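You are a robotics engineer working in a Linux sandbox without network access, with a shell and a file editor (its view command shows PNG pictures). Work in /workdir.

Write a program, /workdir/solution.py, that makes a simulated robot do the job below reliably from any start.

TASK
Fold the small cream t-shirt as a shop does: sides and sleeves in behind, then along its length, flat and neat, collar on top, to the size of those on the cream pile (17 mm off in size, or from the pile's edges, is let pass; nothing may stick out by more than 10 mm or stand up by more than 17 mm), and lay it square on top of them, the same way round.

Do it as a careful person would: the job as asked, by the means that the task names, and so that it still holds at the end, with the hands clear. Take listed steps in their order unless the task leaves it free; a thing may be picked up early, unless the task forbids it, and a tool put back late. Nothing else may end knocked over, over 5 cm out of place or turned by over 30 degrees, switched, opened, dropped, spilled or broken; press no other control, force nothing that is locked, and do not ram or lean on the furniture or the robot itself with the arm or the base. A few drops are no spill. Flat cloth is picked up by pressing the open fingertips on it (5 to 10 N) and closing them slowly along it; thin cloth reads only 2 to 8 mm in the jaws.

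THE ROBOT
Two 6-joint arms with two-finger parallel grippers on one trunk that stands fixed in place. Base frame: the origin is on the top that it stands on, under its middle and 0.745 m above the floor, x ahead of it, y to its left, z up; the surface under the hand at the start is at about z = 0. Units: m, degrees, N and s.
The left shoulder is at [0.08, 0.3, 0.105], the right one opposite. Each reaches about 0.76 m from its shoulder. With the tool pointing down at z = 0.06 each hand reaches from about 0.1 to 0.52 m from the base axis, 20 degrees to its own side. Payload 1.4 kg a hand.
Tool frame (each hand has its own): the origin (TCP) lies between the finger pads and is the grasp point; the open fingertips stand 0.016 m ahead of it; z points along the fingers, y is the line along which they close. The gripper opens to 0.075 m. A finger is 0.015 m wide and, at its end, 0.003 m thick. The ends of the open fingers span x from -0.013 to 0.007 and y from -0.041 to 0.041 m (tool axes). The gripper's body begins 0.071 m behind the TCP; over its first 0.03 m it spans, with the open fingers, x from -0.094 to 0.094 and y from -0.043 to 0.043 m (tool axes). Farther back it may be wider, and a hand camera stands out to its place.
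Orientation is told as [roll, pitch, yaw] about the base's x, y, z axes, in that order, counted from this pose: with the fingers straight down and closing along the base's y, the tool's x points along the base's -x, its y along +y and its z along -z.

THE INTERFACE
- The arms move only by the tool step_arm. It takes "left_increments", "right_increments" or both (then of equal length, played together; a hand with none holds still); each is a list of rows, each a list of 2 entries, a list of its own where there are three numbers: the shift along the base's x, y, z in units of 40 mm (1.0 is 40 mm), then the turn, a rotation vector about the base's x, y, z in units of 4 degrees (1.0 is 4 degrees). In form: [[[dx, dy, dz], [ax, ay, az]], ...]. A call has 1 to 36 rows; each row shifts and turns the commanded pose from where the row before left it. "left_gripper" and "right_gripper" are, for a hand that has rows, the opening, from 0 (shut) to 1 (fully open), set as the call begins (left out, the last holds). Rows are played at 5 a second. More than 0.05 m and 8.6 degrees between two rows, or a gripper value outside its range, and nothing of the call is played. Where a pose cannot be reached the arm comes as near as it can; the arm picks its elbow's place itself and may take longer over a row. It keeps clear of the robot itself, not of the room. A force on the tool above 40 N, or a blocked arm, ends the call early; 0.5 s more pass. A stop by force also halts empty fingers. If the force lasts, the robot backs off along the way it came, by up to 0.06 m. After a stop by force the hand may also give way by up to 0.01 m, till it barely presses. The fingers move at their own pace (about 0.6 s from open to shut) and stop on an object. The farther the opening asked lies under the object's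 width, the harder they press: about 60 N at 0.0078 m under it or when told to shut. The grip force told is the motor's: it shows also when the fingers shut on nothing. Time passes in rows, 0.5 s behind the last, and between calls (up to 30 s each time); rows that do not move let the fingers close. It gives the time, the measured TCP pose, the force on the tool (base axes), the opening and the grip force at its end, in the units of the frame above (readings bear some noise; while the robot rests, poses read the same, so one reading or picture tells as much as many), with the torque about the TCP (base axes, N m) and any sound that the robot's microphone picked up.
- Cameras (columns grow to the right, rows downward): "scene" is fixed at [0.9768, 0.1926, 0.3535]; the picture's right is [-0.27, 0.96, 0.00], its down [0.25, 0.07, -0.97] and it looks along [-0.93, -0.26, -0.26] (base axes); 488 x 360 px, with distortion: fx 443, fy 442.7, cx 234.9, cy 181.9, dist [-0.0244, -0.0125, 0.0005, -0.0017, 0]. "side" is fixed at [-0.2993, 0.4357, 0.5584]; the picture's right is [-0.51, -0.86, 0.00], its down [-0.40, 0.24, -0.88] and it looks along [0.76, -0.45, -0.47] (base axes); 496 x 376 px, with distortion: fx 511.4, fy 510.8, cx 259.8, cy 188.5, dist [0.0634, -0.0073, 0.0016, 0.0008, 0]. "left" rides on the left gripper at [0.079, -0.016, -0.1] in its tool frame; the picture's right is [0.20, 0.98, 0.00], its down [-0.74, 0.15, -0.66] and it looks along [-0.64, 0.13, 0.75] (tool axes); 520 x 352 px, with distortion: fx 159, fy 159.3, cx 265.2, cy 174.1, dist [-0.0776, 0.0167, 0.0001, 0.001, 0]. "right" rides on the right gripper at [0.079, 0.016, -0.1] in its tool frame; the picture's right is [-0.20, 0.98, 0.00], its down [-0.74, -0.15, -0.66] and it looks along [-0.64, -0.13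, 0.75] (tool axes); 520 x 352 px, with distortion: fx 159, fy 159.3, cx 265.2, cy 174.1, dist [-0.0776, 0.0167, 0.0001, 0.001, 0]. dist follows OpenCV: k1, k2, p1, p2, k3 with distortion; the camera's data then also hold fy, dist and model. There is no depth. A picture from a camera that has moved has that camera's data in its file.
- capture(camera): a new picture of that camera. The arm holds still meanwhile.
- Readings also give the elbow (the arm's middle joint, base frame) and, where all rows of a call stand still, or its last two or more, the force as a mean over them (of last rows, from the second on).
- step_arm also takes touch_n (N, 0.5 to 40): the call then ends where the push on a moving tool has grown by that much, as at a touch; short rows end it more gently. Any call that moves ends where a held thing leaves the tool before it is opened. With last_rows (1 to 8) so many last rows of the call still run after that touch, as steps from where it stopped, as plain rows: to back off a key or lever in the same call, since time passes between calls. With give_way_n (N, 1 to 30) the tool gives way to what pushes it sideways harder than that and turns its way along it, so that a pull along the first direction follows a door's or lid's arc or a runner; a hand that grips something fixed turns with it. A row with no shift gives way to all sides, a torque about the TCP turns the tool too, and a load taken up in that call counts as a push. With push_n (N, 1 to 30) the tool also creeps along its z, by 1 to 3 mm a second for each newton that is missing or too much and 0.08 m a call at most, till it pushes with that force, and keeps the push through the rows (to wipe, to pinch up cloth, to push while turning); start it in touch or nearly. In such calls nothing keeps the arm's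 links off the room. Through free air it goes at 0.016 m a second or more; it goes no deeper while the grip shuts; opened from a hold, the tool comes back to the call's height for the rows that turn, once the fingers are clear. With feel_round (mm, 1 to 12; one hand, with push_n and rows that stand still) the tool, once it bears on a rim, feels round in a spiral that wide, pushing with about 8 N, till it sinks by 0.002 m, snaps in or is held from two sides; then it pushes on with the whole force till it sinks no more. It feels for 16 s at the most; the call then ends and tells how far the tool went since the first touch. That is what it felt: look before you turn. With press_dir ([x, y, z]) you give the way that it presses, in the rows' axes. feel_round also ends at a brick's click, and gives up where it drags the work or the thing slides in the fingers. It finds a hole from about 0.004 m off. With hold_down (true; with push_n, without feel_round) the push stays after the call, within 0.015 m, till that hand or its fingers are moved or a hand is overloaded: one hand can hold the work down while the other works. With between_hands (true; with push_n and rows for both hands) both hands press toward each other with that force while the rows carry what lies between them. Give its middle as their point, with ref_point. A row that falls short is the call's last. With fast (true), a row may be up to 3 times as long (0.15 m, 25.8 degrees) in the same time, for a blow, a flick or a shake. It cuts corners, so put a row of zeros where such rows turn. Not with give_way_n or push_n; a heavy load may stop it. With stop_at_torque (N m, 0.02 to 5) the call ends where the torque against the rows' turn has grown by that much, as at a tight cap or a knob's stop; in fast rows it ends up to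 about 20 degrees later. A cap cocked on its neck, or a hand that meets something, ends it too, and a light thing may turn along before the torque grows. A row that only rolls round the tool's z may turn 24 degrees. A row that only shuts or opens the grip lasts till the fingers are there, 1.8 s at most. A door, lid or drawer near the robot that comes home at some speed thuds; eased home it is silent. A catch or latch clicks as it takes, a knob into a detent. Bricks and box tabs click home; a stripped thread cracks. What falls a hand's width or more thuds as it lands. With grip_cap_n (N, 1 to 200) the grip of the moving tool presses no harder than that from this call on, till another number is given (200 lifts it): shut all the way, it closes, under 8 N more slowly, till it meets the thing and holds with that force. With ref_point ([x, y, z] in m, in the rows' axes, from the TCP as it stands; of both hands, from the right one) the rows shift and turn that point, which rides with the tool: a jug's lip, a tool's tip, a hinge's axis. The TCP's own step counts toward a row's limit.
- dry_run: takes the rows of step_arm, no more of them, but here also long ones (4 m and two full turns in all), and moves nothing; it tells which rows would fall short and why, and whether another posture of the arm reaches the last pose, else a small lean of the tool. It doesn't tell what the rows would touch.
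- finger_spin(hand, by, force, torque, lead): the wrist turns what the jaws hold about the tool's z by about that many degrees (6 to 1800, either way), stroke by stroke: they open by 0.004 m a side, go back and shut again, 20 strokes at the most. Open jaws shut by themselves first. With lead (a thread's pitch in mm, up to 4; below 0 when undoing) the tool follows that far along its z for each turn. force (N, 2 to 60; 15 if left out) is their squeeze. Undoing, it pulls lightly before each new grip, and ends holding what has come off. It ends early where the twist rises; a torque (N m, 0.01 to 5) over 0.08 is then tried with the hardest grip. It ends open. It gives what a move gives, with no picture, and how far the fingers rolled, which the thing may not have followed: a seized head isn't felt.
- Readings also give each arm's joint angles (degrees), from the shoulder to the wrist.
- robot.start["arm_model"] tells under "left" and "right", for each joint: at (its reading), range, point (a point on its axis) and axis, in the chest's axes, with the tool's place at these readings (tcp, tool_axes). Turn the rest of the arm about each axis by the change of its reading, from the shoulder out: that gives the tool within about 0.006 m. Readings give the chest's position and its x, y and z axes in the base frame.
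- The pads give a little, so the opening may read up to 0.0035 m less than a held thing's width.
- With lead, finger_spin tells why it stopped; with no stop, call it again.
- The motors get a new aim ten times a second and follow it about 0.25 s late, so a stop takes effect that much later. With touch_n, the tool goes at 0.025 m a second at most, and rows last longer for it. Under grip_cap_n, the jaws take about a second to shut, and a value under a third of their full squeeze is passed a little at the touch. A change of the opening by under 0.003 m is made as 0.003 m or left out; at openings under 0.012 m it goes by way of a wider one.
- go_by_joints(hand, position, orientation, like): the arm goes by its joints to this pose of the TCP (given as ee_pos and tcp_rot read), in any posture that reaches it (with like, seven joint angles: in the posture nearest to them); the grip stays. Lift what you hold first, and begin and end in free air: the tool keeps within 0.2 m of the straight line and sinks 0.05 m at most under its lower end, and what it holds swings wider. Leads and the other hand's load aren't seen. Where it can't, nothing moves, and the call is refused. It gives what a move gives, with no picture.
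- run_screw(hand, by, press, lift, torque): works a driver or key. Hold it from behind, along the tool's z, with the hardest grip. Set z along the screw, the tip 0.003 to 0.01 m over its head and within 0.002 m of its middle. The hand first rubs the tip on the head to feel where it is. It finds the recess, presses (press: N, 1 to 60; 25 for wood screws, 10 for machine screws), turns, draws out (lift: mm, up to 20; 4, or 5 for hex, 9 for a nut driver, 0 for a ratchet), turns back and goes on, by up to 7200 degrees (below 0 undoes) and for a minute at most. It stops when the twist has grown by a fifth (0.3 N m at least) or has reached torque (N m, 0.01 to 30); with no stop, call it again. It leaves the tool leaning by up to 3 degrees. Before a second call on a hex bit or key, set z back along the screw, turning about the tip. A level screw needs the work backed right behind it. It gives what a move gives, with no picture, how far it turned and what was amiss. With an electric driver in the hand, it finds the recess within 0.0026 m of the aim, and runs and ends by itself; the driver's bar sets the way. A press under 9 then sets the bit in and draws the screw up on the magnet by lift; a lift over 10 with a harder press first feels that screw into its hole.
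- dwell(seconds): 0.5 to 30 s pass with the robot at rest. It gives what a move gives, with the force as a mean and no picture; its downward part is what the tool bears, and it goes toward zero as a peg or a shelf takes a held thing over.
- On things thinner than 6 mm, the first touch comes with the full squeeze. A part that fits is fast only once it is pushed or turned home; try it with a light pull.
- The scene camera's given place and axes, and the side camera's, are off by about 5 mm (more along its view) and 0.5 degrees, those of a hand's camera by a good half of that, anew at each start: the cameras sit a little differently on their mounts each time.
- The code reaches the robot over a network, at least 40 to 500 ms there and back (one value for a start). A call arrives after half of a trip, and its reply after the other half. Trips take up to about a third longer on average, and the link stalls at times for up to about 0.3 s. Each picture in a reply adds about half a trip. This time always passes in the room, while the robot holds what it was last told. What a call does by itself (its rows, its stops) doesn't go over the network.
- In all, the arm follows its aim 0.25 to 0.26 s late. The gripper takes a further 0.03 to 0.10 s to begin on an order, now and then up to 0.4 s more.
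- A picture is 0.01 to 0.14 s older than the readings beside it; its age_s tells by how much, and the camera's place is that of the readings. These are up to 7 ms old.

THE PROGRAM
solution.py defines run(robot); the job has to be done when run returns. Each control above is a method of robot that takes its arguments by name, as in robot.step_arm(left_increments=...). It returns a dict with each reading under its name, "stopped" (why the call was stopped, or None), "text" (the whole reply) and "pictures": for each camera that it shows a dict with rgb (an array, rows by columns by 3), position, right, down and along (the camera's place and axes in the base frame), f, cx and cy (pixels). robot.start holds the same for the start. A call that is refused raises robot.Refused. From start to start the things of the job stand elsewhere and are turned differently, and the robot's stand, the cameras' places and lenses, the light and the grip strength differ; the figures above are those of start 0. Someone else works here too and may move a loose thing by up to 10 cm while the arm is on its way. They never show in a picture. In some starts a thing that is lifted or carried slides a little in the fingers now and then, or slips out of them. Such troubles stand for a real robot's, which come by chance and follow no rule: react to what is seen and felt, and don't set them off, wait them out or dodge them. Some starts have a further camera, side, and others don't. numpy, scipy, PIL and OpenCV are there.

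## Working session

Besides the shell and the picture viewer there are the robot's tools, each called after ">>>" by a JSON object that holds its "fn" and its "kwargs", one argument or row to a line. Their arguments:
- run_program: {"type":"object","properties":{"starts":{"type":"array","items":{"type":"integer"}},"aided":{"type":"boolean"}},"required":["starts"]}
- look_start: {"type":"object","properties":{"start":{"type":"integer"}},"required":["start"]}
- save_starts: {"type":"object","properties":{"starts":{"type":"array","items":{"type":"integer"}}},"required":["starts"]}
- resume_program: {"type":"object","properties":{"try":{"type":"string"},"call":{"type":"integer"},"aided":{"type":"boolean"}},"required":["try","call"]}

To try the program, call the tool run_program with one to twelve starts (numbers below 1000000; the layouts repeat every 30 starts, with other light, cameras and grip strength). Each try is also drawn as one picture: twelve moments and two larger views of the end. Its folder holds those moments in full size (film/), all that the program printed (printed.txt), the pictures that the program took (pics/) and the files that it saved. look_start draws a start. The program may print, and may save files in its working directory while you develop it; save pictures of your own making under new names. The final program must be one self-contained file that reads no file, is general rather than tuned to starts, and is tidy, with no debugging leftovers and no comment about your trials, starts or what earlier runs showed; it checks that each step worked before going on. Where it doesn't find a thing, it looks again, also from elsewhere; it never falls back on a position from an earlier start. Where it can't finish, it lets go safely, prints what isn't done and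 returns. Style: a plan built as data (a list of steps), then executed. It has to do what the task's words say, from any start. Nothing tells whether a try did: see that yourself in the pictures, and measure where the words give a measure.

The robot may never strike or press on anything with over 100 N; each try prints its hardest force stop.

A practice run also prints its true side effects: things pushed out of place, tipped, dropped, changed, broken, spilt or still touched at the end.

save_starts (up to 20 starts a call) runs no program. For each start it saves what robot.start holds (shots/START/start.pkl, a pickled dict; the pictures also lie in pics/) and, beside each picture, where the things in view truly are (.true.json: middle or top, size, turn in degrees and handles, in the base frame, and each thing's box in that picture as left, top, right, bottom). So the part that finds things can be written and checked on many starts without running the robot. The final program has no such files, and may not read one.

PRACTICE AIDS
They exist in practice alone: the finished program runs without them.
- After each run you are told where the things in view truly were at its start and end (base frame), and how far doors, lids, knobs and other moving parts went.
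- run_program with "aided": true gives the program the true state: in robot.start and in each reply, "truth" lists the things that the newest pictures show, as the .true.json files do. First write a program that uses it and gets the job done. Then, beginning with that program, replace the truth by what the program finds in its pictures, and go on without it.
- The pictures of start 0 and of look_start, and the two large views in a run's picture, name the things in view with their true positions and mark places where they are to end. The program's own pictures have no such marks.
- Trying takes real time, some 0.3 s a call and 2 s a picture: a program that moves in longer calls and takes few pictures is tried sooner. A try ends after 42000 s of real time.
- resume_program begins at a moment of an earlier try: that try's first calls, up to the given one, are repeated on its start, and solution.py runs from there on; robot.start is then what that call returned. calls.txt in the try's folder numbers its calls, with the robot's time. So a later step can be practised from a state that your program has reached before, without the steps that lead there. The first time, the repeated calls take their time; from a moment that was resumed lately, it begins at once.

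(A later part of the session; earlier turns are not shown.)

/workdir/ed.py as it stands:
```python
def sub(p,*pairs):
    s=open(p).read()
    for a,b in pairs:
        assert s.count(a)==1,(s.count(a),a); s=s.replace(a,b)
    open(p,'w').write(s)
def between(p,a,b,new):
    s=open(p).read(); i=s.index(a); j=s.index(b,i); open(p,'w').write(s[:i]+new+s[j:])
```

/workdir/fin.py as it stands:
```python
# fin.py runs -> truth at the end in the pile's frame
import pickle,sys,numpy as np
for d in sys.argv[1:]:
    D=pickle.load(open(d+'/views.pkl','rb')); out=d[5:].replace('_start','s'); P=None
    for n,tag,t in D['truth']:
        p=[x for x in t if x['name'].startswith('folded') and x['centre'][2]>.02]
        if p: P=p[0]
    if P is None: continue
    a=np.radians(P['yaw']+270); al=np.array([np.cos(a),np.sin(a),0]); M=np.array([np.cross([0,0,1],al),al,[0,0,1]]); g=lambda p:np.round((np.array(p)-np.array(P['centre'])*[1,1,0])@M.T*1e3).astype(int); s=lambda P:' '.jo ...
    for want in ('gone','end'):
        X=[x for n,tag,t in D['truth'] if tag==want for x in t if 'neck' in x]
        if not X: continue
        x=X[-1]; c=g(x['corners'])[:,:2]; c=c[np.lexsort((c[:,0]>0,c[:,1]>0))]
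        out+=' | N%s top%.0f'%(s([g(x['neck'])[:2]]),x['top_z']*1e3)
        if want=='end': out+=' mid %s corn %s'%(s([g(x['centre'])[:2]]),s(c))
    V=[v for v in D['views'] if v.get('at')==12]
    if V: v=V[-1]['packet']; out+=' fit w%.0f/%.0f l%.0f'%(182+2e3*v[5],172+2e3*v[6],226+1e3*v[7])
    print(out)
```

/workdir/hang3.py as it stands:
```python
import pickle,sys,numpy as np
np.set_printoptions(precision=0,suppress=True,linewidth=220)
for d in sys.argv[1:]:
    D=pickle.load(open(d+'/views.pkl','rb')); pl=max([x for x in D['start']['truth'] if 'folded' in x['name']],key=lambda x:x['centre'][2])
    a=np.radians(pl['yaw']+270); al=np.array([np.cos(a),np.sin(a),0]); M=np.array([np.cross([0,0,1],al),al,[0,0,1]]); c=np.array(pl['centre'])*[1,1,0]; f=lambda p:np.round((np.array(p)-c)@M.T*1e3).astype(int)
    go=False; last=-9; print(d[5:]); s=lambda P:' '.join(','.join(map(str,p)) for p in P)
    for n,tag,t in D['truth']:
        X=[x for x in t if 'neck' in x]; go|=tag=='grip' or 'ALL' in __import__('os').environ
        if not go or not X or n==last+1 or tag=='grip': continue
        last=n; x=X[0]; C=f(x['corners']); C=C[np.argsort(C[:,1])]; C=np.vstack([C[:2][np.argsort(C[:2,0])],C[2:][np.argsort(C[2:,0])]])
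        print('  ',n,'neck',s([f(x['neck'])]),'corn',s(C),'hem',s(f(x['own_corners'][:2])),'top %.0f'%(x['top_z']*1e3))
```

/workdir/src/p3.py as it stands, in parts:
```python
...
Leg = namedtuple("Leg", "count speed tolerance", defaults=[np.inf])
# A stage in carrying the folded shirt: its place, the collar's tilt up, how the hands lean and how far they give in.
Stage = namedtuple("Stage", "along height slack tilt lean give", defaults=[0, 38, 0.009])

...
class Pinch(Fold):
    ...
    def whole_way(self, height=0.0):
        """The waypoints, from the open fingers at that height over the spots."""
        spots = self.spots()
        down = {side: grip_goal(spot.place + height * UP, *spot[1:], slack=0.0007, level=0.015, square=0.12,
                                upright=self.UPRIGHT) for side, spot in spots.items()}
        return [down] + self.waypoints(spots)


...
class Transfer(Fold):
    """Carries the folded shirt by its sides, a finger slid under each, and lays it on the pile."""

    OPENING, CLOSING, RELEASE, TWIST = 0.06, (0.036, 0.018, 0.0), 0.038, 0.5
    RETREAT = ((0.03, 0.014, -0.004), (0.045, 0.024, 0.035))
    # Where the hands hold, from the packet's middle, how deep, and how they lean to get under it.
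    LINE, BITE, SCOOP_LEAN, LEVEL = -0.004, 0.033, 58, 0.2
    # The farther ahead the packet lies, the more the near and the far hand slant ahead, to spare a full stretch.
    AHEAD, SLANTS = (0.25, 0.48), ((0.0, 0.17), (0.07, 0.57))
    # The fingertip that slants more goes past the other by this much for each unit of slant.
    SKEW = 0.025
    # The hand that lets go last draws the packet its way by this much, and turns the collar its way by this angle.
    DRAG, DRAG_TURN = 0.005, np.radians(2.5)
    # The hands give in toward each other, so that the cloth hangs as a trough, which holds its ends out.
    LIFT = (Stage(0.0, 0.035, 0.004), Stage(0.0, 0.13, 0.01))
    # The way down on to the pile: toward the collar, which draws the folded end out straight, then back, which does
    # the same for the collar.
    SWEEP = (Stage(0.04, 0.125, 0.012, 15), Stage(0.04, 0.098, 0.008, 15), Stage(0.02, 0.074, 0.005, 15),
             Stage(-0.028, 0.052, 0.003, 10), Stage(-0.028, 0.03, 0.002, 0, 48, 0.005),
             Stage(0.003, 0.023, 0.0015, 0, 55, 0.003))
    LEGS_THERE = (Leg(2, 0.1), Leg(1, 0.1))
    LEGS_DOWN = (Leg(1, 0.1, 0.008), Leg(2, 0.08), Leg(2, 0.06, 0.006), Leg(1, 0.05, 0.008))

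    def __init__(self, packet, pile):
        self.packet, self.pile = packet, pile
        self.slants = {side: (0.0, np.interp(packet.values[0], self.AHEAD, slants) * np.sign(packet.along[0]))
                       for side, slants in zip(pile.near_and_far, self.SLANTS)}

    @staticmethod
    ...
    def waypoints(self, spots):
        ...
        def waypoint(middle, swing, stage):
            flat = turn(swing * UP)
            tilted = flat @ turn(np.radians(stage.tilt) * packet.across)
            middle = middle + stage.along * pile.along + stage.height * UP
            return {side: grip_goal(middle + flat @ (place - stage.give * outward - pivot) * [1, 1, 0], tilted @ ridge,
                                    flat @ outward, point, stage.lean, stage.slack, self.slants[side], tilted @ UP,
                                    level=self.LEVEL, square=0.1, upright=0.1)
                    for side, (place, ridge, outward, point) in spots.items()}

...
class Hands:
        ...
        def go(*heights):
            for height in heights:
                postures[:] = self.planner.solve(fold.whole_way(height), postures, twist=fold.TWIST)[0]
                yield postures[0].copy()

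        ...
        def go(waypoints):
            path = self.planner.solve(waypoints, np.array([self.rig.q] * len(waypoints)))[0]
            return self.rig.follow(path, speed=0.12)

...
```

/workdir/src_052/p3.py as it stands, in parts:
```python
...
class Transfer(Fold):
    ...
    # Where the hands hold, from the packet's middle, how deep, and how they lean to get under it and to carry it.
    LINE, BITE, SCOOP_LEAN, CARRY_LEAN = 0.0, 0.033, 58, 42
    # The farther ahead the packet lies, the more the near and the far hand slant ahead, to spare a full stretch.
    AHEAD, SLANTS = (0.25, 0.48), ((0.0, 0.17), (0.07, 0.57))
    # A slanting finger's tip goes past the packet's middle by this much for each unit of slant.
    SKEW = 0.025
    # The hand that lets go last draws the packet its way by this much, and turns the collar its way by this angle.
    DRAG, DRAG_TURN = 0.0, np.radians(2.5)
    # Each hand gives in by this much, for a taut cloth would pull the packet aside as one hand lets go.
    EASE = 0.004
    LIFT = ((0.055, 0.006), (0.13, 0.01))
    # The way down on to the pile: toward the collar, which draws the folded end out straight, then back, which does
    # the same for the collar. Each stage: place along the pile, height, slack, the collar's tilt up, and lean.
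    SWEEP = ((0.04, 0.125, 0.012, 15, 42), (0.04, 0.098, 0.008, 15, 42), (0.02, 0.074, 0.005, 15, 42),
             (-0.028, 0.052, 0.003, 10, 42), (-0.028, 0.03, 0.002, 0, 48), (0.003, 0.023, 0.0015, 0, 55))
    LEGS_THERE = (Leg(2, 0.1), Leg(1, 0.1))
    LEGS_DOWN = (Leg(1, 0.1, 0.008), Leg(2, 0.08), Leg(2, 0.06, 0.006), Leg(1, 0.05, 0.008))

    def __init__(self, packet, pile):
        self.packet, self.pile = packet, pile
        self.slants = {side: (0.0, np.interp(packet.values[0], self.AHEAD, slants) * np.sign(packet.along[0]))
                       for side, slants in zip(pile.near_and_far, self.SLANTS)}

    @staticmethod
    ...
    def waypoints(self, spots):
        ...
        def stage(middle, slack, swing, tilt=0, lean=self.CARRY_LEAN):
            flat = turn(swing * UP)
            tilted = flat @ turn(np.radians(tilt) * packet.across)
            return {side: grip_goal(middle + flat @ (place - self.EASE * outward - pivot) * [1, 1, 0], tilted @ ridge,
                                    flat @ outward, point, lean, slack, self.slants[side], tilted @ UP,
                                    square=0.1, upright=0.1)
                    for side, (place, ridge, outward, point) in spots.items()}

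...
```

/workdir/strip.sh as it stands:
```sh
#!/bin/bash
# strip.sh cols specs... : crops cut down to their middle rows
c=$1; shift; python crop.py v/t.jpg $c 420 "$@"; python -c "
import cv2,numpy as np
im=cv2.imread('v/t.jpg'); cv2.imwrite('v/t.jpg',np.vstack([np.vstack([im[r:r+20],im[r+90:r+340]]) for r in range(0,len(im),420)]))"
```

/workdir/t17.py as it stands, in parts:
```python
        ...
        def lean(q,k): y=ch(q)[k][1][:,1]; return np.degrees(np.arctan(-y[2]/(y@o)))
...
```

```bash
cd /workdir; export OMP_NUM_THREADS=1 OPENBLAS_NUM_THREADS=1; r=runs/059_start119; python tilt.py $r; python strain.py $r; python hang3.py $r; python fin.py $r;  H=.17 ./strip.sh 3 059s119:held:{0,2,3}:scene 059s119:held:{4,5}:scene 059s119:end:0:scene
```

```text
059s119 x0.53 neck 0 grips 47,2 -50,-7 gap 7,8 z.al 56,17 | -2,-16,1 0,12,6 | 1,-2,-8 -10,25,4
059s119 98+33/-1 92+10/-0 93+9/-1 80-0/+1 75+5/+4 76-1/+5 74-2/-1 83+7/-1 82+9/+2 85+7/-5 85+11/+3 88+8/+2 | far 45,9>47,11 near -39,-6>-40,-5>-39,-5
059_start119
   9 neck 287,-120,51 corn 200,-81,73 372,-161,78 278,54,64 422,-19,88 hem 269,-85,94 313,-118,80 top 145
   11 neck 61,-129,122 corn -28,-121,162 157,-138,129 -2,23,138 158,5,145 hem 41,-108,169 92,-124,142 top 227
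   14 neck -19,-32,109 corn -95,-28,159 79,-45,103 -72,119,122 89,94,120 hem -25,-11,162 18,-24,120 top 218
   16 neck -9,-43,54 corn -95,-39,96 88,-47,63 -71,104,74 88,85,71 hem -28,-28,103 22,-35,70 top 157
   18 neck -8,-81,43 corn -94,-105,53 86,-87,67 -84,67,54 76,60,66 hem -32,-78,61 19,-77,46 top 115
   20 neck -8,-81,43 corn -93,-104,53 86,-87,67 -84,68,54 77,62,65 hem -32,-73,59 20,-77,46 top 114
   22 neck -5,-75,43 corn -92,-85,57 88,-69,64 -82,91,65 80,84,53 hem -29,-41,55 23,-58,46 top 111
   24 neck -5,-75,43 corn -92,-85,54 85,-69,53 -82,93,63 79,87,51 hem -30,-41,51 22,-58,46 top 108
   26 neck -4,-74,43 corn -91,-86,53 85,-74,54 -80,98,60 83,89,58 hem -31,-40,50 22,-58,46 top 106
   28 neck -4,-74,43 corn -92,-85,48 87,-74,53 -80,98,60 83,89,58 hem -34,-41,46 22,-58,46 top 103
   32 neck -4,-74,43 corn -100,-86,45 88,-75,54 -79,104,51 84,94,53 hem -34,-41,45 23,-59,46 top 81
059s119 | N-4,-74 top103 | N-4,-74 top81 mid -3,9 corn -99,-88 88,-74 -82,102 81,95 fit w204/173 l210
```

```bash
cd /workdir; export OMP_NUM_THREADS=1 OPENBLAS_NUM_THREADS=1; ls runs | tail -3; ls runs/05[34]_start{90,120,105,62,75,32}/*held_side* 2>/dev/null | cut -d/ -f2 | uniq -c; H=.16 ./strip.sh 3 053s90:held:0 053s90:held:2:side 054s62:held:0:scene 054s83:held:0
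```

```text
057_start76
058_start119
059_start119
      7 053_start32
      8 053_start75
      9 053_start90
      7 054_start105
      8 054_start120
      7 054_start62
```

View /workdir/v/t.jpg

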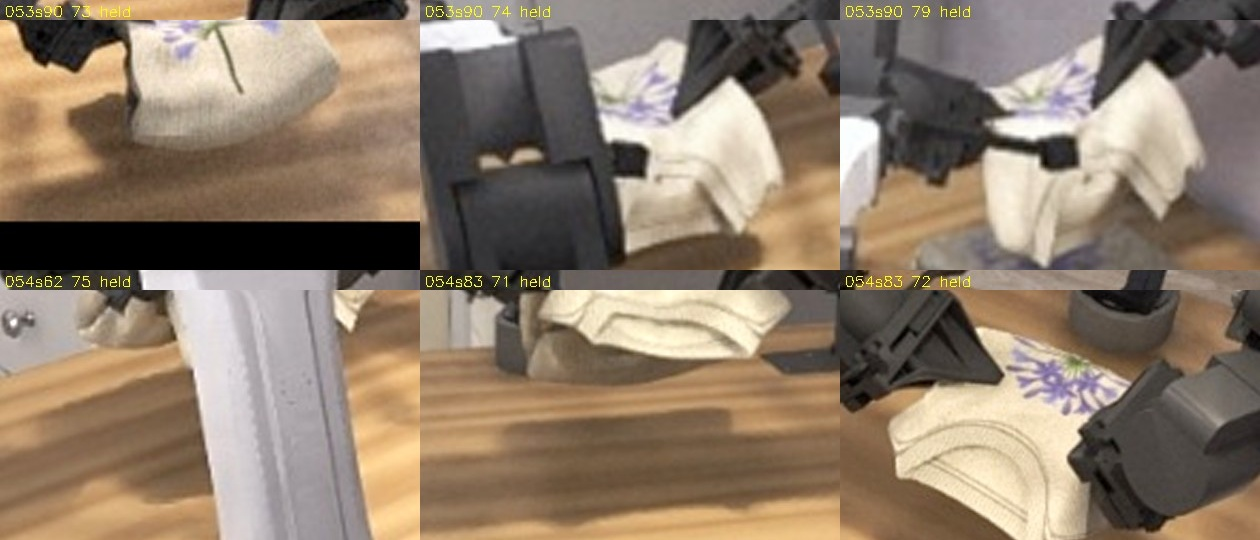

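```bash
cd /workdir && cat > /tmp/e.py <<'EOF'
from ed import *
between('src/p3.py','    # The hands give in toward each other, so that','    LEGS_THERE = ','''    # Each hand gives in by this much, for a taut cloth would pull the packet aside as one hand lets go.
    EASE = 0.004
    LIFT = (Stage(0.0, 0.055, 0.006), Stage(0.0, 0.13, 0.01))
    # The way down on to the pile: toward the collar, which draws the folded end out straight, then back, which does
    # the same for the collar.
    SWEEP = (Stage(0.02, 0.125, 0.012, 15), Stage(0.015, 0.095, 0.006, 15), Stage(-0.025, 0.078, 0.004, 15),
             Stage(-0.035, 0.052, 0.003, 8), Stage(-0.028, 0.034, 0.002, -6, 48), Stage(0.001, 0.024, 0.0015, -4, 55))
''')
sub('src/p3.py',('place - stage.give * outward','place - self.EASE * outward'),('level=self.LEVEL, square=0.1','square=0.1'),
("its place, the collar's tilt up, how the hands lean and how far they give in.","its place, the collar's tilt up, and how the hands lean."),
('"along height slack tilt lean give", defaults=[0, 38, 0.009]','"along height slack tilt lean", defaults=[0, 42]'),
('SCOOP_LEAN, LEVEL = -0.004, 0.033, 58, 0.2','SCOOP_LEAN = -0.002, 0.033, 58'))
EOF
PYTHONPATH=/workdir python /tmp/e.py; ./exp.sh none.py 'RESUME=("058_start%d"%START,10,10)'
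```

```text
(no output)
```

>>> {"fn": "resume_program", "kwargs": {
  "try": "058_start119",
  "call": 145,
  "aided": true
}}

```text
start 119: the program ran to its end; ended at 407 s after 86 calls; force stops 0; side effects: none; picture: runs/060_start119/film.png
truly, at the start (base frame, m): small cream t-shirt middle [0.317, 0.123, 0.002], its own corners (two of the hem, then the upper outer ends) [[0.563, -0.021, 0.002], [0.532, 0.31, 0.002], [0.18, 0.364, 0.003], [0.226, -0.138, 0.003]], the middle of its top edge [0.115, 0.105, 0.002], 100% lying open; folded cream t-shirt middle [0.471, -0.245, 0.031], turned 66.0 degrees; folded cream t-shirt middle [0.477, -0.243, 0.01], turned 63.0 degrees; paper offcut middle [0.42, 0.58, 0.015], its own corners [[0.477, 0.545, 0.015], [0.482, 0.605, 0.015], [0.363, 0.615, 0.015], [0.358, 0.555, 0.015]], 100% lying open; blank watercolour sheet middle [0.405, 0.73, 0.015], its own corners [[0.495, 0.675, 0.015], [0.489, 0.794, 0.015], [0.315, 0.785, 0.015], [0.321, 0.666, 0.015]], 100% lying open
truly, at the end (base frame, m): small cream t-shirt middle [0.475, -0.248, 0.057], its own corners (two of the hem, then the upper outer ends) [[0.419, -0.26, 0.045], [0.429, -0.203, 0.043], [0.409, -0.253, 0.054], [0.437, -0.179, 0.047]], the middle of its top edge [0.371, -0.2, 0.043], 26% lying open; folded cream t-shirt middle [0.471, -0.245, 0.031], turned 66.0 degrees; folded cream t-shirt middle [0.477, -0.243, 0.01], turned 63.0 degrees
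Not done as asked: the shirt lies 20 mm off the pile's edges.
```

```bash
cd /workdir; export OMP_NUM_THREADS=1 OPENBLAS_NUM_THREADS=1; r=runs/060_start119; python hang3.py $r | tail -n +4; python fin.py $r
```

```text
   14 neck -13,-60,116 corn -97,-52,157 85,-68,118 -76,110,129 85,82,118 hem -32,-28,163 21,-42,141 top 216
   16 neck -12,-98,65 corn -100,-90,99 86,-102,72 -85,65,64 77,51,63 hem -38,-70,109 20,-81,91 top 159
   18 neck -11,-116,37 corn -99,-109,54 87,-119,33 -86,61,56 77,57,54 hem -36,-74,62 19,-87,45 top 118
   20 neck -2,-108,43 corn -96,-85,51 96,-92,49 -85,88,63 79,76,61 hem -33,-40,53 23,-55,44 top 109
   22 neck -1,-107,43 corn -97,-82,48 96,-90,49 -84,89,60 79,79,57 hem -33,-38,50 23,-53,43 top 106
   24 neck -1,-107,43 corn -97,-82,47 96,-93,49 -84,90,60 80,81,54 hem -33,-38,49 22,-54,43 top 106
   26 neck -1,-107,43 corn -97,-83,39 97,-94,49 -85,90,59 80,81,53 hem -35,-39,47 22,-54,43 top 102
   30 neck 0,-110,43 corn -96,-91,40 99,-99,48 -82,96,49 79,85,47 hem -35,-41,45 21,-55,43 top 83
060s119 | N-1,-107 top102 | N0,-110 top83 mid -1,5 corn -96,-91 99,-99 -82,96 79,85 fit w199/173 l221
```

```bash
cd /workdir && cat build.sh exp.sh && wc -l src/*.py && cat src/p3.py | sed -n 1,420p
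```

```text
#!/bin/bash
cd /workdir/src
if [ "$1" = final ]; then cat p1.py p2.py p3.py > ../solution.py; else cat p1.py p2.py p3.py dev.py vary.py > ../solution.py; fi
python -c "import ast;ast.parse(open('/workdir/solution.py').read())"
#!/bin/bash
# exp.sh expfile 'python lines'
cd /workdir/src; { cat p1.py p2.py p3.py dev.py vary.py $1; echo "$2"; } > ../solution.py; python -c "import ast;ast.parse(open('/workdir/solution.py').read())"
    94 src/dev.py
    10 src/ex.py
    20 src/exp1.py
    23 src/exp2.py
    43 src/exp2b.py
    12 src/exp3.py
    12 src/exp4.py
    11 src/exp5.py
    34 src/exp6.py
    14 src/exp7.py
     4 src/exp8.py
     1 src/none.py
   306 src/p1.py
   536 src/p2.py
   812 src/p3.py
     2 src/va.py
     1 src/vary.py
     1 src/vb.py
  1936 total


# -------------------------------------------------------------------- motion

class Rig:
    """Moves the arms along joint paths, always onward from where they are read to be."""

    TRAIL = np.radians([0.3, 0.8, 0.95, 0.75, 0.6, 0.55])
    ROW_TIME, MOST_ROWS = 0.2, 36
    ROW_UNITS, LONGEST_ROW = np.array([0.04, np.radians(4)]), np.array([0.048, np.radians(8.3)])

    def __init__(self, robot):
        self.robot = robot
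        self.arms = [Arm(robot.start, side) for side in SIDES]
        self.trailing = np.zeros((2, 6))
        self.read(robot.start)
        self.mounts, self.lens_shifts = {}, {side: [] for side in SIDES}
        for side, (tcp, tool) in zip(SIDES, self.poses):
            picture = robot.start["pictures"].get(side) or robot.capture(camera=side)["pictures"][side]
            axes = np.column_stack([picture[name] for name in ("right", "down", "along")])
            self.mounts[side] = tool.T @ (picture["position"] - tcp), tool.T @ axes

    def read(self, reply):
        self.reply = reply
        self.poses = [(np.array(reply[side + "_ee_pos"]),
                       Rotation.from_euler("xyz", reply[side + "_tcp_rot"], degrees=True).as_matrix() @ TOOL_DOWN)
                      for side in SIDES]
        self.q = np.array([arm.angles_for(*pose, np.radians(reply[side + "_joint angles"])[Arm.JOINTS])
                           for side, arm, pose in zip(SIDES, self.arms, self.poses)])
        self.gaps = np.array([reply[side + "_finger_gap"] for side in SIDES])

    def play(self, rows, opening=None, **options):
        """Play {side: rows of (shift in m, turn in rad)}; opening is the gap in m. False if it was cut short."""
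        steps = np.array(list(rows.values()), float)
        parts = (np.linalg.norm(steps, axis=-1) / self.LONGEST_ROW).max((0, 2)).astype(int) + 1
        steps = np.repeat(steps / parts[:, None, None], parts, 1) / self.ROW_UNITS[:, None]
        for first in range(0, steps.shape[1], self.MOST_ROWS):
            call = dict(options)
            for side, own in zip(rows, steps):
                call[side + "_increments"] = own[first:first + self.MOST_ROWS].tolist()
                if opening is not None:
                    call[side + "_gripper"] = min(1.0, opening / FULL_GAP)
            self.read(self.robot.step_arm(**call))
            if self.reply["stopped"] or "out of reach" in self.reply["text"]:
                return False
        return True

    def hold(self, count, sides=SIDES, **options):
        return self.play({side: np.zeros((count, 2, 3)) for side in sides}, **options)

    def shift(self, shifts, **options):
        self.play({side: [[share * shift, np.zeros(3)] for share in (0.7, 0.3, 0.0)]
                   for side, shift in zip(SIDES, shifts)}, **options)

    def rise(self, height, sides=SIDES):
        """Straight up, which also takes back the depth that a push has left in the command."""
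        before = self.q
        self.play({side: [[height / 3 * UP, np.zeros(3)]] * 3 for side in sides})
        self.trailing = np.where(np.abs(self.q - before) > 0.002, np.sign(self.q - before), self.trailing)

    def follow(self, path, speed=0.2, settle=0, **options):
        """Go through the postures of path, easing in and out and leading each joint by its friction."""
        path = np.concatenate([[self.q], path])
        tcps = np.stack([arm.chain(path[:, k])[0] for k, arm in enumerate(self.arms)], 1)
        times = np.maximum(np.linalg.norm(np.diff(tcps, axis=0), axis=-1).max(1) / speed,
                           np.abs(np.diff(path, axis=0)).max((1, 2)) / 0.6)
        times = np.r_[0, np.cumsum(times + 1e-3)]
        pace = np.convolve(np.ones(int(np.ceil(times[-1] / self.ROW_TIME))), [1, 1])
        moments = np.r_[0, np.cumsum(pace) / pace.sum() * times[-1], [times[-1]] * settle]
        postures = np.apply_along_axis(lambda angles: np.interp(moments, times, angles), 0, path)
        commands = [postures[0] + self.TRAIL * self.trailing]
        for posture, change in zip(postures[1:], np.diff(postures, axis=0)):
            self.trailing = np.clip(self.trailing + change / 0.002, -1, 1)
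            commands.append(posture + self.TRAIL * self.trailing)
        rows = {}
        for k, (side, arm) in enumerate(zip(SIDES, self.arms)):
            tcp, tool = arm.chain(np.array(commands)[:, k])[:2]
            rows[side] = np.stack([np.diff(tcp, axis=0), turn_between(tool[:-1], tool[1:])], 1)
        return self.play(rows, **options)

    def miss(self, posture):
        """How far the hands are from where that posture would have them."""
        return max(np.linalg.norm(arm.chain(q)[0] - pose[0]) for arm, q, pose in zip(self.arms, posture, self.poses))

    def view(self, side):
        k = SIDES.index(side)
        picture = self.robot.capture(camera=side)["pictures"][side]
        offset, axes = self.mounts[side]
        tool = np.column_stack([picture[name] for name in ("right", "down", "along")]) @ axes.T
        tool = Rotation.from_matrix(tool).as_matrix()
        tcp = picture["position"] - tool @ offset
        view = View(picture, side, self.arms[k].angles_for(tcp, tool, self.q[k]), tcp, tool, self.gaps[k])
        shift = view.lens_shift() if view.gap > 0.02 else None
        if shift is not None:
            self.lens_shifts[side].append(shift)
        if self.lens_shifts[side]:
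            view.read_place += tool @ np.median(self.lens_shifts[side], 0)
        other = self.arms[1 - k]
        view.obstacles = np.column_stack([other.balls(other.chain(self.q[1 - k])), Arm.RADII])
        return view


# --------------------------------------------------------------------- folds

# A place to hold, the line of the fold through it, the way out over the folded edge, and the fingers' point there.
Spot = namedtuple("Spot", "place ridge outward point", defaults=[FINGERTIP])
# A stretch of a fold's way that is gone in one call: so many waypoints, how fast, and how nearly it must end.
Leg = namedtuple("Leg", "count speed tolerance", defaults=[np.inf])
# A stage in carrying the folded shirt: its place, the collar's tilt up, and how the hands lean.
Stage = namedtuple("Stage", "along height slack tilt lean", defaults=[0, 42])


class Fold:
    """What the two-handed moves have in common."""

    # The fingers' gap before they take hold, the least gap with all layers in it, and the gap to which they let go.
    OPENING, THINNEST, RELEASE = 0.045, 0.0015, 0.028
    # The fingers' way off the cloth: back along themselves, outward and up.
    RETREAT = ((0.03, 0.008, 0.004), (0.04, 0.008, 0.04))
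    # How far the pressing fingers slide inward before they close.
    slide = 0.0

    def way_out(self, fingers):
        return -fingers


class Pinch(Fold):
    """A fold that begins by pinching the cloth up from above."""

    TWIST, UPRIGHT = 0.3, 0.6

    def whole_way(self, height=0.0):
        """The waypoints, from the open fingers at that height over the spots."""
        spots = self.spots()
        down = {side: grip_goal(spot.place + height * UP, *spot[1:], slack=0.0007, level=0.015, square=0.12,
                                upright=self.UPRIGHT) for side, spot in spots.items()}
        return [down] + self.waypoints(spots)


class SideFold(Pinch):
    """Folds one side of the shirt in behind, one hand near the collar and one near the hem."""

    ALONG, LIFTS = (0.04, 0.405), (0.175, 0.12)
    # For the first fold and the second. The strip narrows toward the hem, which spreads again as it is turned under.
    ACROSS = ((0.089, 0.081), (0.09, 0.081))
    LEAN, SLIDE, BOW, COLLAR_AT, MOST_SHIFT = 30, 0.0195, 0.14, 0.64, 0.1
    LEGS = (Leg(2, 0.12, 0.02), Leg(1, 0.1), Leg(2, 0.1, 0.007))

    def __init__(self, shirt, side, hands, edge=None):
        """hands are those for the collar and the hem; edge is a line (y at x = 0.4, slope) to draw the fold to."""
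        self.shirt, self.side, self.hands, self.edge = shirt, side, hands, edge
        self.slide, self.bow = (self.SLIDE, self.BOW) if shirt.folded else (0.0, 0.0)

    def spots(self):
        shirt = self.shirt
        places = shirt.warp(np.column_stack([self.side * np.array(self.ACROSS[len(shirt.folded)]), self.ALONG]), 0.003)
        return {hand: Spot(place, shirt.along, self.side * shirt.across) for hand, place in zip(self.hands, places)}

    def ends(self, spots):
        """Where the pinched places come to lie, leaving room for the folds to come."""
        if self.edge is None:
            shift = np.clip(self.COLLAR_AT - self.shirt.values[0], 0, self.MOST_SHIFT) * (self.shirt.along[0] < 0)
            return {hand: spot._replace(place=spot.place - shift * spot.ridge) for hand, spot in spots.items()}
        places = np.array([spots[hand].place for hand in self.hands])
        middle, (_, ridge, outward, _) = places.mean(0), spots[self.hands[0]]
        y, slope = self.edge
        distance = max(0.0, (y + slope * (middle[0] - 0.4) - middle[1]) / outward[1])
        swing = turn(UP * np.clip(np.arctan(slope) - np.arctan(ridge[1] / ridge[0]), -2 * distance, 2 * distance))
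        return {hand: Spot(middle + distance * outward + swing @ (place - middle), swing @ ridge, swing @ outward,
                           spots[hand].point)
                for hand, place in zip(self.hands, places)}

    def waypoints(self, spots):
        """Up and inward till the side hangs, then down and outward over it."""
        def raised(up, inward, **options):
            shifts = [lift * (up * UP - inward * spots[hand].outward) for hand, lift in zip(self.hands, self.LIFTS)]
            return {hand: grip_goal(spots[hand].place + shift, *spots[hand][1:], **options)
                    for hand, shift in zip(self.hands, shifts)}

        ends = self.ends(spots)
        return [raised(0.5, 0.5 - 2 * self.bow, slack=0.006),
                raised(1.0, 1.0 - self.bow / 2, slack=0.004),
                raised(0.55, 0.55 - self.bow / 2, slack=0.004),
                raised(0.12, 0.12, slack=0.003, lean=self.LEAN / 2),
                {hand: grip_goal(spot.place + 0.012 * UP, *spot[1:], self.LEAN) for hand, spot in ends.items()}]


class CrossFold(Pinch):
    """A fold across the strip, the two hands side by side."""

    THINNEST, TWIST, UPRIGHT = 0.0038, 0.05, 0.25
    INSET, STRETCH, APART = 0.027, 0.003, 0.012
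    # How far from the neck the hands pinch, and their way: distance toward the hem, height, lean and slack.
    LINE, WAY, STEERED_LEGS = 0.0, (), ()

    def __init__(self, shirt):
        self.shirt, self.swing = shirt, 0.0

    def spots(self):
        shirt = self.shirt
        collar, middle, hem = (shirt.midway(along) + 0.008 * UP for along in (0.02, self.LINE, Shirt.LENGTH - 0.02))
        way = unit(hem - collar)
        half = (shirt.edge(1, self.LINE) + shirt.edge(-1, self.LINE)) / 2 - self.INSET
        ridge = np.cross(UP, way) * np.sign(way[0])
        return {side: Spot(middle + sign * half * ridge, ridge, way) for side, sign in zip(SIDES, (1, -1))}

    def waypoints(self, spots):
        left, right = spots["left"], spots["right"]
        start, half = (left.place + right.place) / 2 * [1, 1, 0], np.linalg.norm(left.place - right.place) / 2
        aside = (half + self.STRETCH) * turn(self.swing * UP) @ left.ridge
        return [{side: grip_goal(start + way * left.outward + height * UP + sign * aside, *spots[side][1:], lean, slack)
                 for side, sign in zip(SIDES, (1, -1))} for way, height, lean, slack in self.WAY]

    def shift(self, spots):
        """How far the fold draws the collar along."""
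        return (self.WAY[-1][0] + 0.015) * spots["left"].outward


class HemTuck(CrossFold):
    """Turns the hem in behind, lifting so little that the collar half stays flat on the table."""

    LINE, OPENING = 0.34, 0.052
    WAY = ((-0.035, 0.05, 10, 0.005), (-0.07, 0.098, 30, 0.003), (-0.057, 0.07, 30, 0.003),
           (-0.022, 0.06, 30, 0.003), (0.015, 0.045, 30, 0.003), (0.044, 0.022, 30, 0.002))
    LEGS = (Leg(1, 0.08), Leg(1, 0.08), Leg(1, 0.08), Leg(3, 0.08, 0.007))


class HalfFold(CrossFold):
    """Lifts the middle of the strip over the tucked hem till both halves hang taut, and lays them down trailing."""

    LINE, OPENING = 0.221, 0.047
    WAY = ((0.015, 0.075, 0, 0.005), (0.055, 0.14, 0, 0.004), (0.1, 0.156, 0, 0.004), (0.14, 0.12, 0, 0.004),
           (0.175, 0.086, 5, 0.004), (0.208, 0.052, 15, 0.003), (0.238, 0.02, 25, 0.002))
    LEGS = (Leg(1, 0.08), Leg(2, 0.08, 0.006), Leg(1, 0.08, 0.006))
    STEERED_LEGS = (Leg(1, 0.08, 0.005), Leg(1, 0.08, 0.004), Leg(1, 0.08, 0.004))
    # How much of the collar end stays on the table, and how far the hands may swing to steer it.
    TRAIN, MOST_SWING = 0.065, np.radians(10)


class Transfer(Fold):
    """Carries the folded shirt by its sides, a finger slid under each, and lays it on the pile."""

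    OPENING, CLOSING, RELEASE, TWIST = 0.06, (0.036, 0.018, 0.0), 0.038, 0.5
    RETREAT = ((0.03, 0.014, -0.004), (0.045, 0.024, 0.035))
    # Where the hands hold, from the packet's middle, how deep, and how they lean to get under it.
    LINE, BITE, SCOOP_LEAN = -0.002, 0.033, 58
    # The farther ahead the packet lies, the more the near and the far hand slant ahead, to spare a full stretch.
    AHEAD, SLANTS = (0.25, 0.48), ((0.0, 0.17), (0.07, 0.57))
    # The fingertip that slants more goes past the other by this much for each unit of slant.
    SKEW = 0.025
    # The hand that lets go last draws the packet its way by this much, and turns the collar its way by this angle.
    DRAG, DRAG_TURN = 0.005, np.radians(2.5)
    # Each hand gives in by this much, for a taut cloth would pull the packet aside as one hand lets go.
    EASE = 0.004
    LIFT = (Stage(0.0, 0.055, 0.006), Stage(0.0, 0.13, 0.01))
    # The way down on to the pile: toward the collar, which draws the folded end out straight, then back, which does
    # the same for the collar.
    SWEEP = (Stage(0.02, 0.125, 0.012, 15), Stage(0.015, 0.095, 0.006, 15), Stage(-0.025, 0.078, 0.004, 15),
             Stage(-0.035, 0.052, 0.003, 8), Stage(-0.028, 0.034, 0.002, -6, 48), Stage(0.001, 0.024, 0.0015, -4, 55))
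    LEGS_THERE = (Leg(2, 0.1), Leg(1, 0.1))
    LEGS_DOWN = (Leg(1, 0.1, 0.008), Leg(2, 0.08), Leg(2, 0.06, 0.006), Leg(1, 0.05, 0.008))

    def __init__(self, packet, pile):
        self.packet, self.pile = packet, pile
        self.slants = {side: (0.0, np.interp(packet.values[0], self.AHEAD, slants) * np.sign(packet.along[0]))
                       for side, slants in zip(pile.near_and_far, self.SLANTS)}

    @staticmethod
    def lower_tips(opening):
        return [FINGERTIP + sign * (opening / 2 + 0.003) * TOOL_Y for sign in (1, -1)]

    def way_out(self, fingers):
        return unit(part(fingers, self.pile.along) - fingers)

    def spots(self):
        packet, spots = self.packet, {}
        signs, slants = np.sign(packet.along[0]) * np.array([1, -1]), np.array([self.slants[side][1] for side in SIDES])
        alongs = self.LINE + self.SKEW * (slants - slants.mean())
        for side, sign, along, point in zip(SIDES, signs, alongs, self.lower_tips(self.OPENING)):
            place = packet.lay([sign * packet.half_width(along), along], 0.0)
            spots[side] = Spot(place, packet.along, sign * packet.across, point)
        return spots

    def beside(self, distance, height):
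        """The lower fingertips so far outside the edges."""
        return {side: grip_goal(spot.place + distance * spot.outward + height * UP, *spot[1:], self.SCOOP_LEAN,
                                slack=0.001, slant=self.slants[side], level=0.03, square=0.07, upright=0.07)
                for side, spot in self.spots().items()}

    def whole_way(self):
        held = {side: Spot(spot.place - self.BITE * spot.outward, *spot[1:3]) for side, spot in self.spots().items()}
        return [self.beside(-self.BITE, 0.0)] + self.waypoints(held)

    def waypoints(self, spots):
        """Up, over to a place beside the pile from which one hand sees it, and down on to it."""
        def waypoint(middle, swing, stage):
            flat = turn(swing * UP)
            tilted = flat @ turn(np.radians(stage.tilt) * packet.across)
            middle = middle + stage.along * pile.along + stage.height * UP
            return {side: grip_goal(middle + flat @ (place - self.EASE * outward - pivot) * [1, 1, 0], tilted @ ridge,
                                    flat @ outward, point, stage.lean, stage.slack, self.slants[side], tilted @ UP,
                                    square=0.1, upright=0.1)
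                    for side, (place, ridge, outward, point) in spots.items()}

        packet, pile = self.packet, self.pile
        pivot, target = packet.lay([0, 0], 0.0), pile.lay([-pile.outer_side * self.DRAG, 0], pile.top)
        swing = swing_between(packet.along, pile.along) + pile.outer_side * self.DRAG_TURN
        lookout = target - [0.04, 0.095 * np.sign(pile.values[1]), 0.0]
        return [*(waypoint(pivot, 0.0, stage) for stage in self.LIFT),
                waypoint(lookout, swing, Stage(0.0, 0.13, np.array([0.02, 0.02, 0.006]))),
                *(waypoint(target, swing, stage) for stage in self.SWEEP)]


# --------------------------------------------------------------------- hands

class Hands:
    """What the two hands can do: go, look, take hold of the cloth, carry it and let it go."""

    PRESSES, GLIDE, EMPTY = (7.0, 10.0), 3.0, 0.001
    BERTHS = (0.0, 0.01, 0.02)

    def __init__(self, robot):
        self.rig = Rig(robot)
        self.world = World(self.rig.arms)
        self.planner = Planner(self.rig.arms)
        self.way_back = []

    def poses(self):
        """Where the TCPs truly are, and the tools' axes."""
        return [arm.chain(q)[:2] for arm, q in zip(self.planner.true_arms, self.rig.q)]

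    def tips(self, points=(FINGERTIP, FINGERTIP)):
        return np.array([tcp + tool @ point for (tcp, tool), point in zip(self.poses(), points)])

    def travel(self, posture, **options):
        """Through free air to a posture, with a wider berth each time that the way is cut short."""
        for berth in self.BERTHS:
            self.planner.wariness = berth + 0.008
            way = self.planner.transit(self.rig.q, posture, berth / self.BERTHS[-1])
            self.planner.wariness = 0.0
            if self.rig.follow(way, speed=0.22, settle=1, **options):
                return
        if self.rig.miss(posture) > 0.03:
            raise Setback("the arms found no free way")

    def fit(self, views, things):
        """Fit the views to the things. Returns for each thing whether one of the views matched it."""
        shares = np.array([self.world.observe(view, things) for view in views])
        self.planner.true_arms = [self.world.true_arm(side) for side in SIDES]
        return (np.nan_to_num(shares) >= World.MATCH).any(0)

    def look(self, thing):
        return self.fit([self.rig.view(side) for side in SIDES], [thing])[0]

    def look_from(self, goals):
        self.planner.wariness = 0.01
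        self.travel(self.planner.best([goals], near=self.rig.q)[0][0], opening=FULL_GAP)
        return [self.rig.view(side) for side in SIDES]

    def press(self, force, shifts, count, turns=(0.0, 0.0), **options):
        """Bear down with that force while each hand in shifts slides by its shift and turns, in count rows."""
        rows = {side: [[shift / count * np.ones(3), rotvec / count * np.ones(3)]] * count
                for (side, shift), rotvec in zip(shifts.items(), turns)}
        self.rig.play(rows, push_n=force, press_dir=[0, 0, -1], **options)

    def touch(self, height):
        """Tell the estimate that the lower fingertip of each hand is at that height."""
        for side, q, gap in zip(SIDES, self.rig.q, self.rig.gaps):
            corners = np.vstack([TIP_CORNERS + sign * (gap / 2 + 0.003) * TOOL_Y for sign in (1, -1)])
            self.world.touch(side, q, corners, height, 0.001)
        self.planner.true_arms = [self.world.true_arm(side) for side in SIDES]

    def hover(self, fold, postures):
        """Bring the open fingers just over the fold's spots, looking on the way down. Returns the postures."""
        def go(*heights):
            for height in heights:
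                postures[:] = self.planner.solve(fold.whole_way(height), postures, twist=fold.TWIST)[0]
                yield postures[0].copy()

        self.travel(*go(0.05), opening=fold.OPENING)
        if not self.look(fold.shirt):
            raise Setback("the shirt is not where it was")
        for heights in ((0.025,), (0.008,), (0.025, 0.008), (0.025, 0.008), (0.025, 0.008)):
            self.rig.follow(list(go(*heights)), speed=0.06, settle=1)
            self.look(fold.shirt)
            spots = fold.spots()
            misses = [abs((tip - spots[side].place) @ spots[side].outward) for side, tip in zip(SIDES, self.tips())]
            if heights[-1] < 0.01 and max(misses) < 0.002:
                break
        return postures

    def slide(self, distance, outward):
        """Slide the pressing fingers inward. That tips the hands, so the outer fingers are then set down again."""
        self.press(self.PRESSES[0], dict.fromkeys(SIDES, -distance * outward), 3)
        tilts = [max(0.0, tool[2, 1] * (tool[:, 1] @ outward) + np.radians(1)) for _, tool in self.poses()]
        self.press(self.PRESSES[0], dict.fromkeys(SIDES, 0.0), 3, np.outer(tilts, np.cross(UP, outward)))

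    def pinch(self, fold, postures):
        """Pinch up the cloth. Returns the spots that were pressed, those now held, and the postures to go on."""
        postures, still = self.hover(fold, postures), dict.fromkeys(SIDES, 0.0)
        self.press(self.PRESSES[0], still, 8)
        if isinstance(fold, SideFold):
            self.touch(0.002)
        self.look(fold.shirt)
        pressed, before = fold.spots(), self.tips()
        for side, (tcp, tool) in zip(SIDES, self.poses()):
            corner = TIP_CORNERS[np.argmin(TIP_CORNERS @ tool[2])]
            place = np.r_[(tcp + tool @ corner)[:2], pressed[side].place[2]]
            pressed[side] = pressed[side]._replace(place=place, point=corner)
        if fold.slide:
            self.slide(fold.slide, pressed["left"].outward)
        self.press(self.PRESSES[0], still, 6, opening=0.0)
        thin = {side: 0.0 for side, gap in zip(SIDES, self.rig.gaps) if gap < fold.THINNEST}
        if thin:
            self.press(self.PRESSES[0], thin, 5, opening=fold.OPENING)
            self.press(self.PRESSES[1], thin, 5)
            self.press(self.PRESSES[1], thin, 6, opening=0.0)
            self.rig.rise(0.007, list(thin))
        self.rig.rise(0.022)
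        held = {side: pressed[side]._replace(place=pressed[side].place + shift * [1, 1, 0])
```

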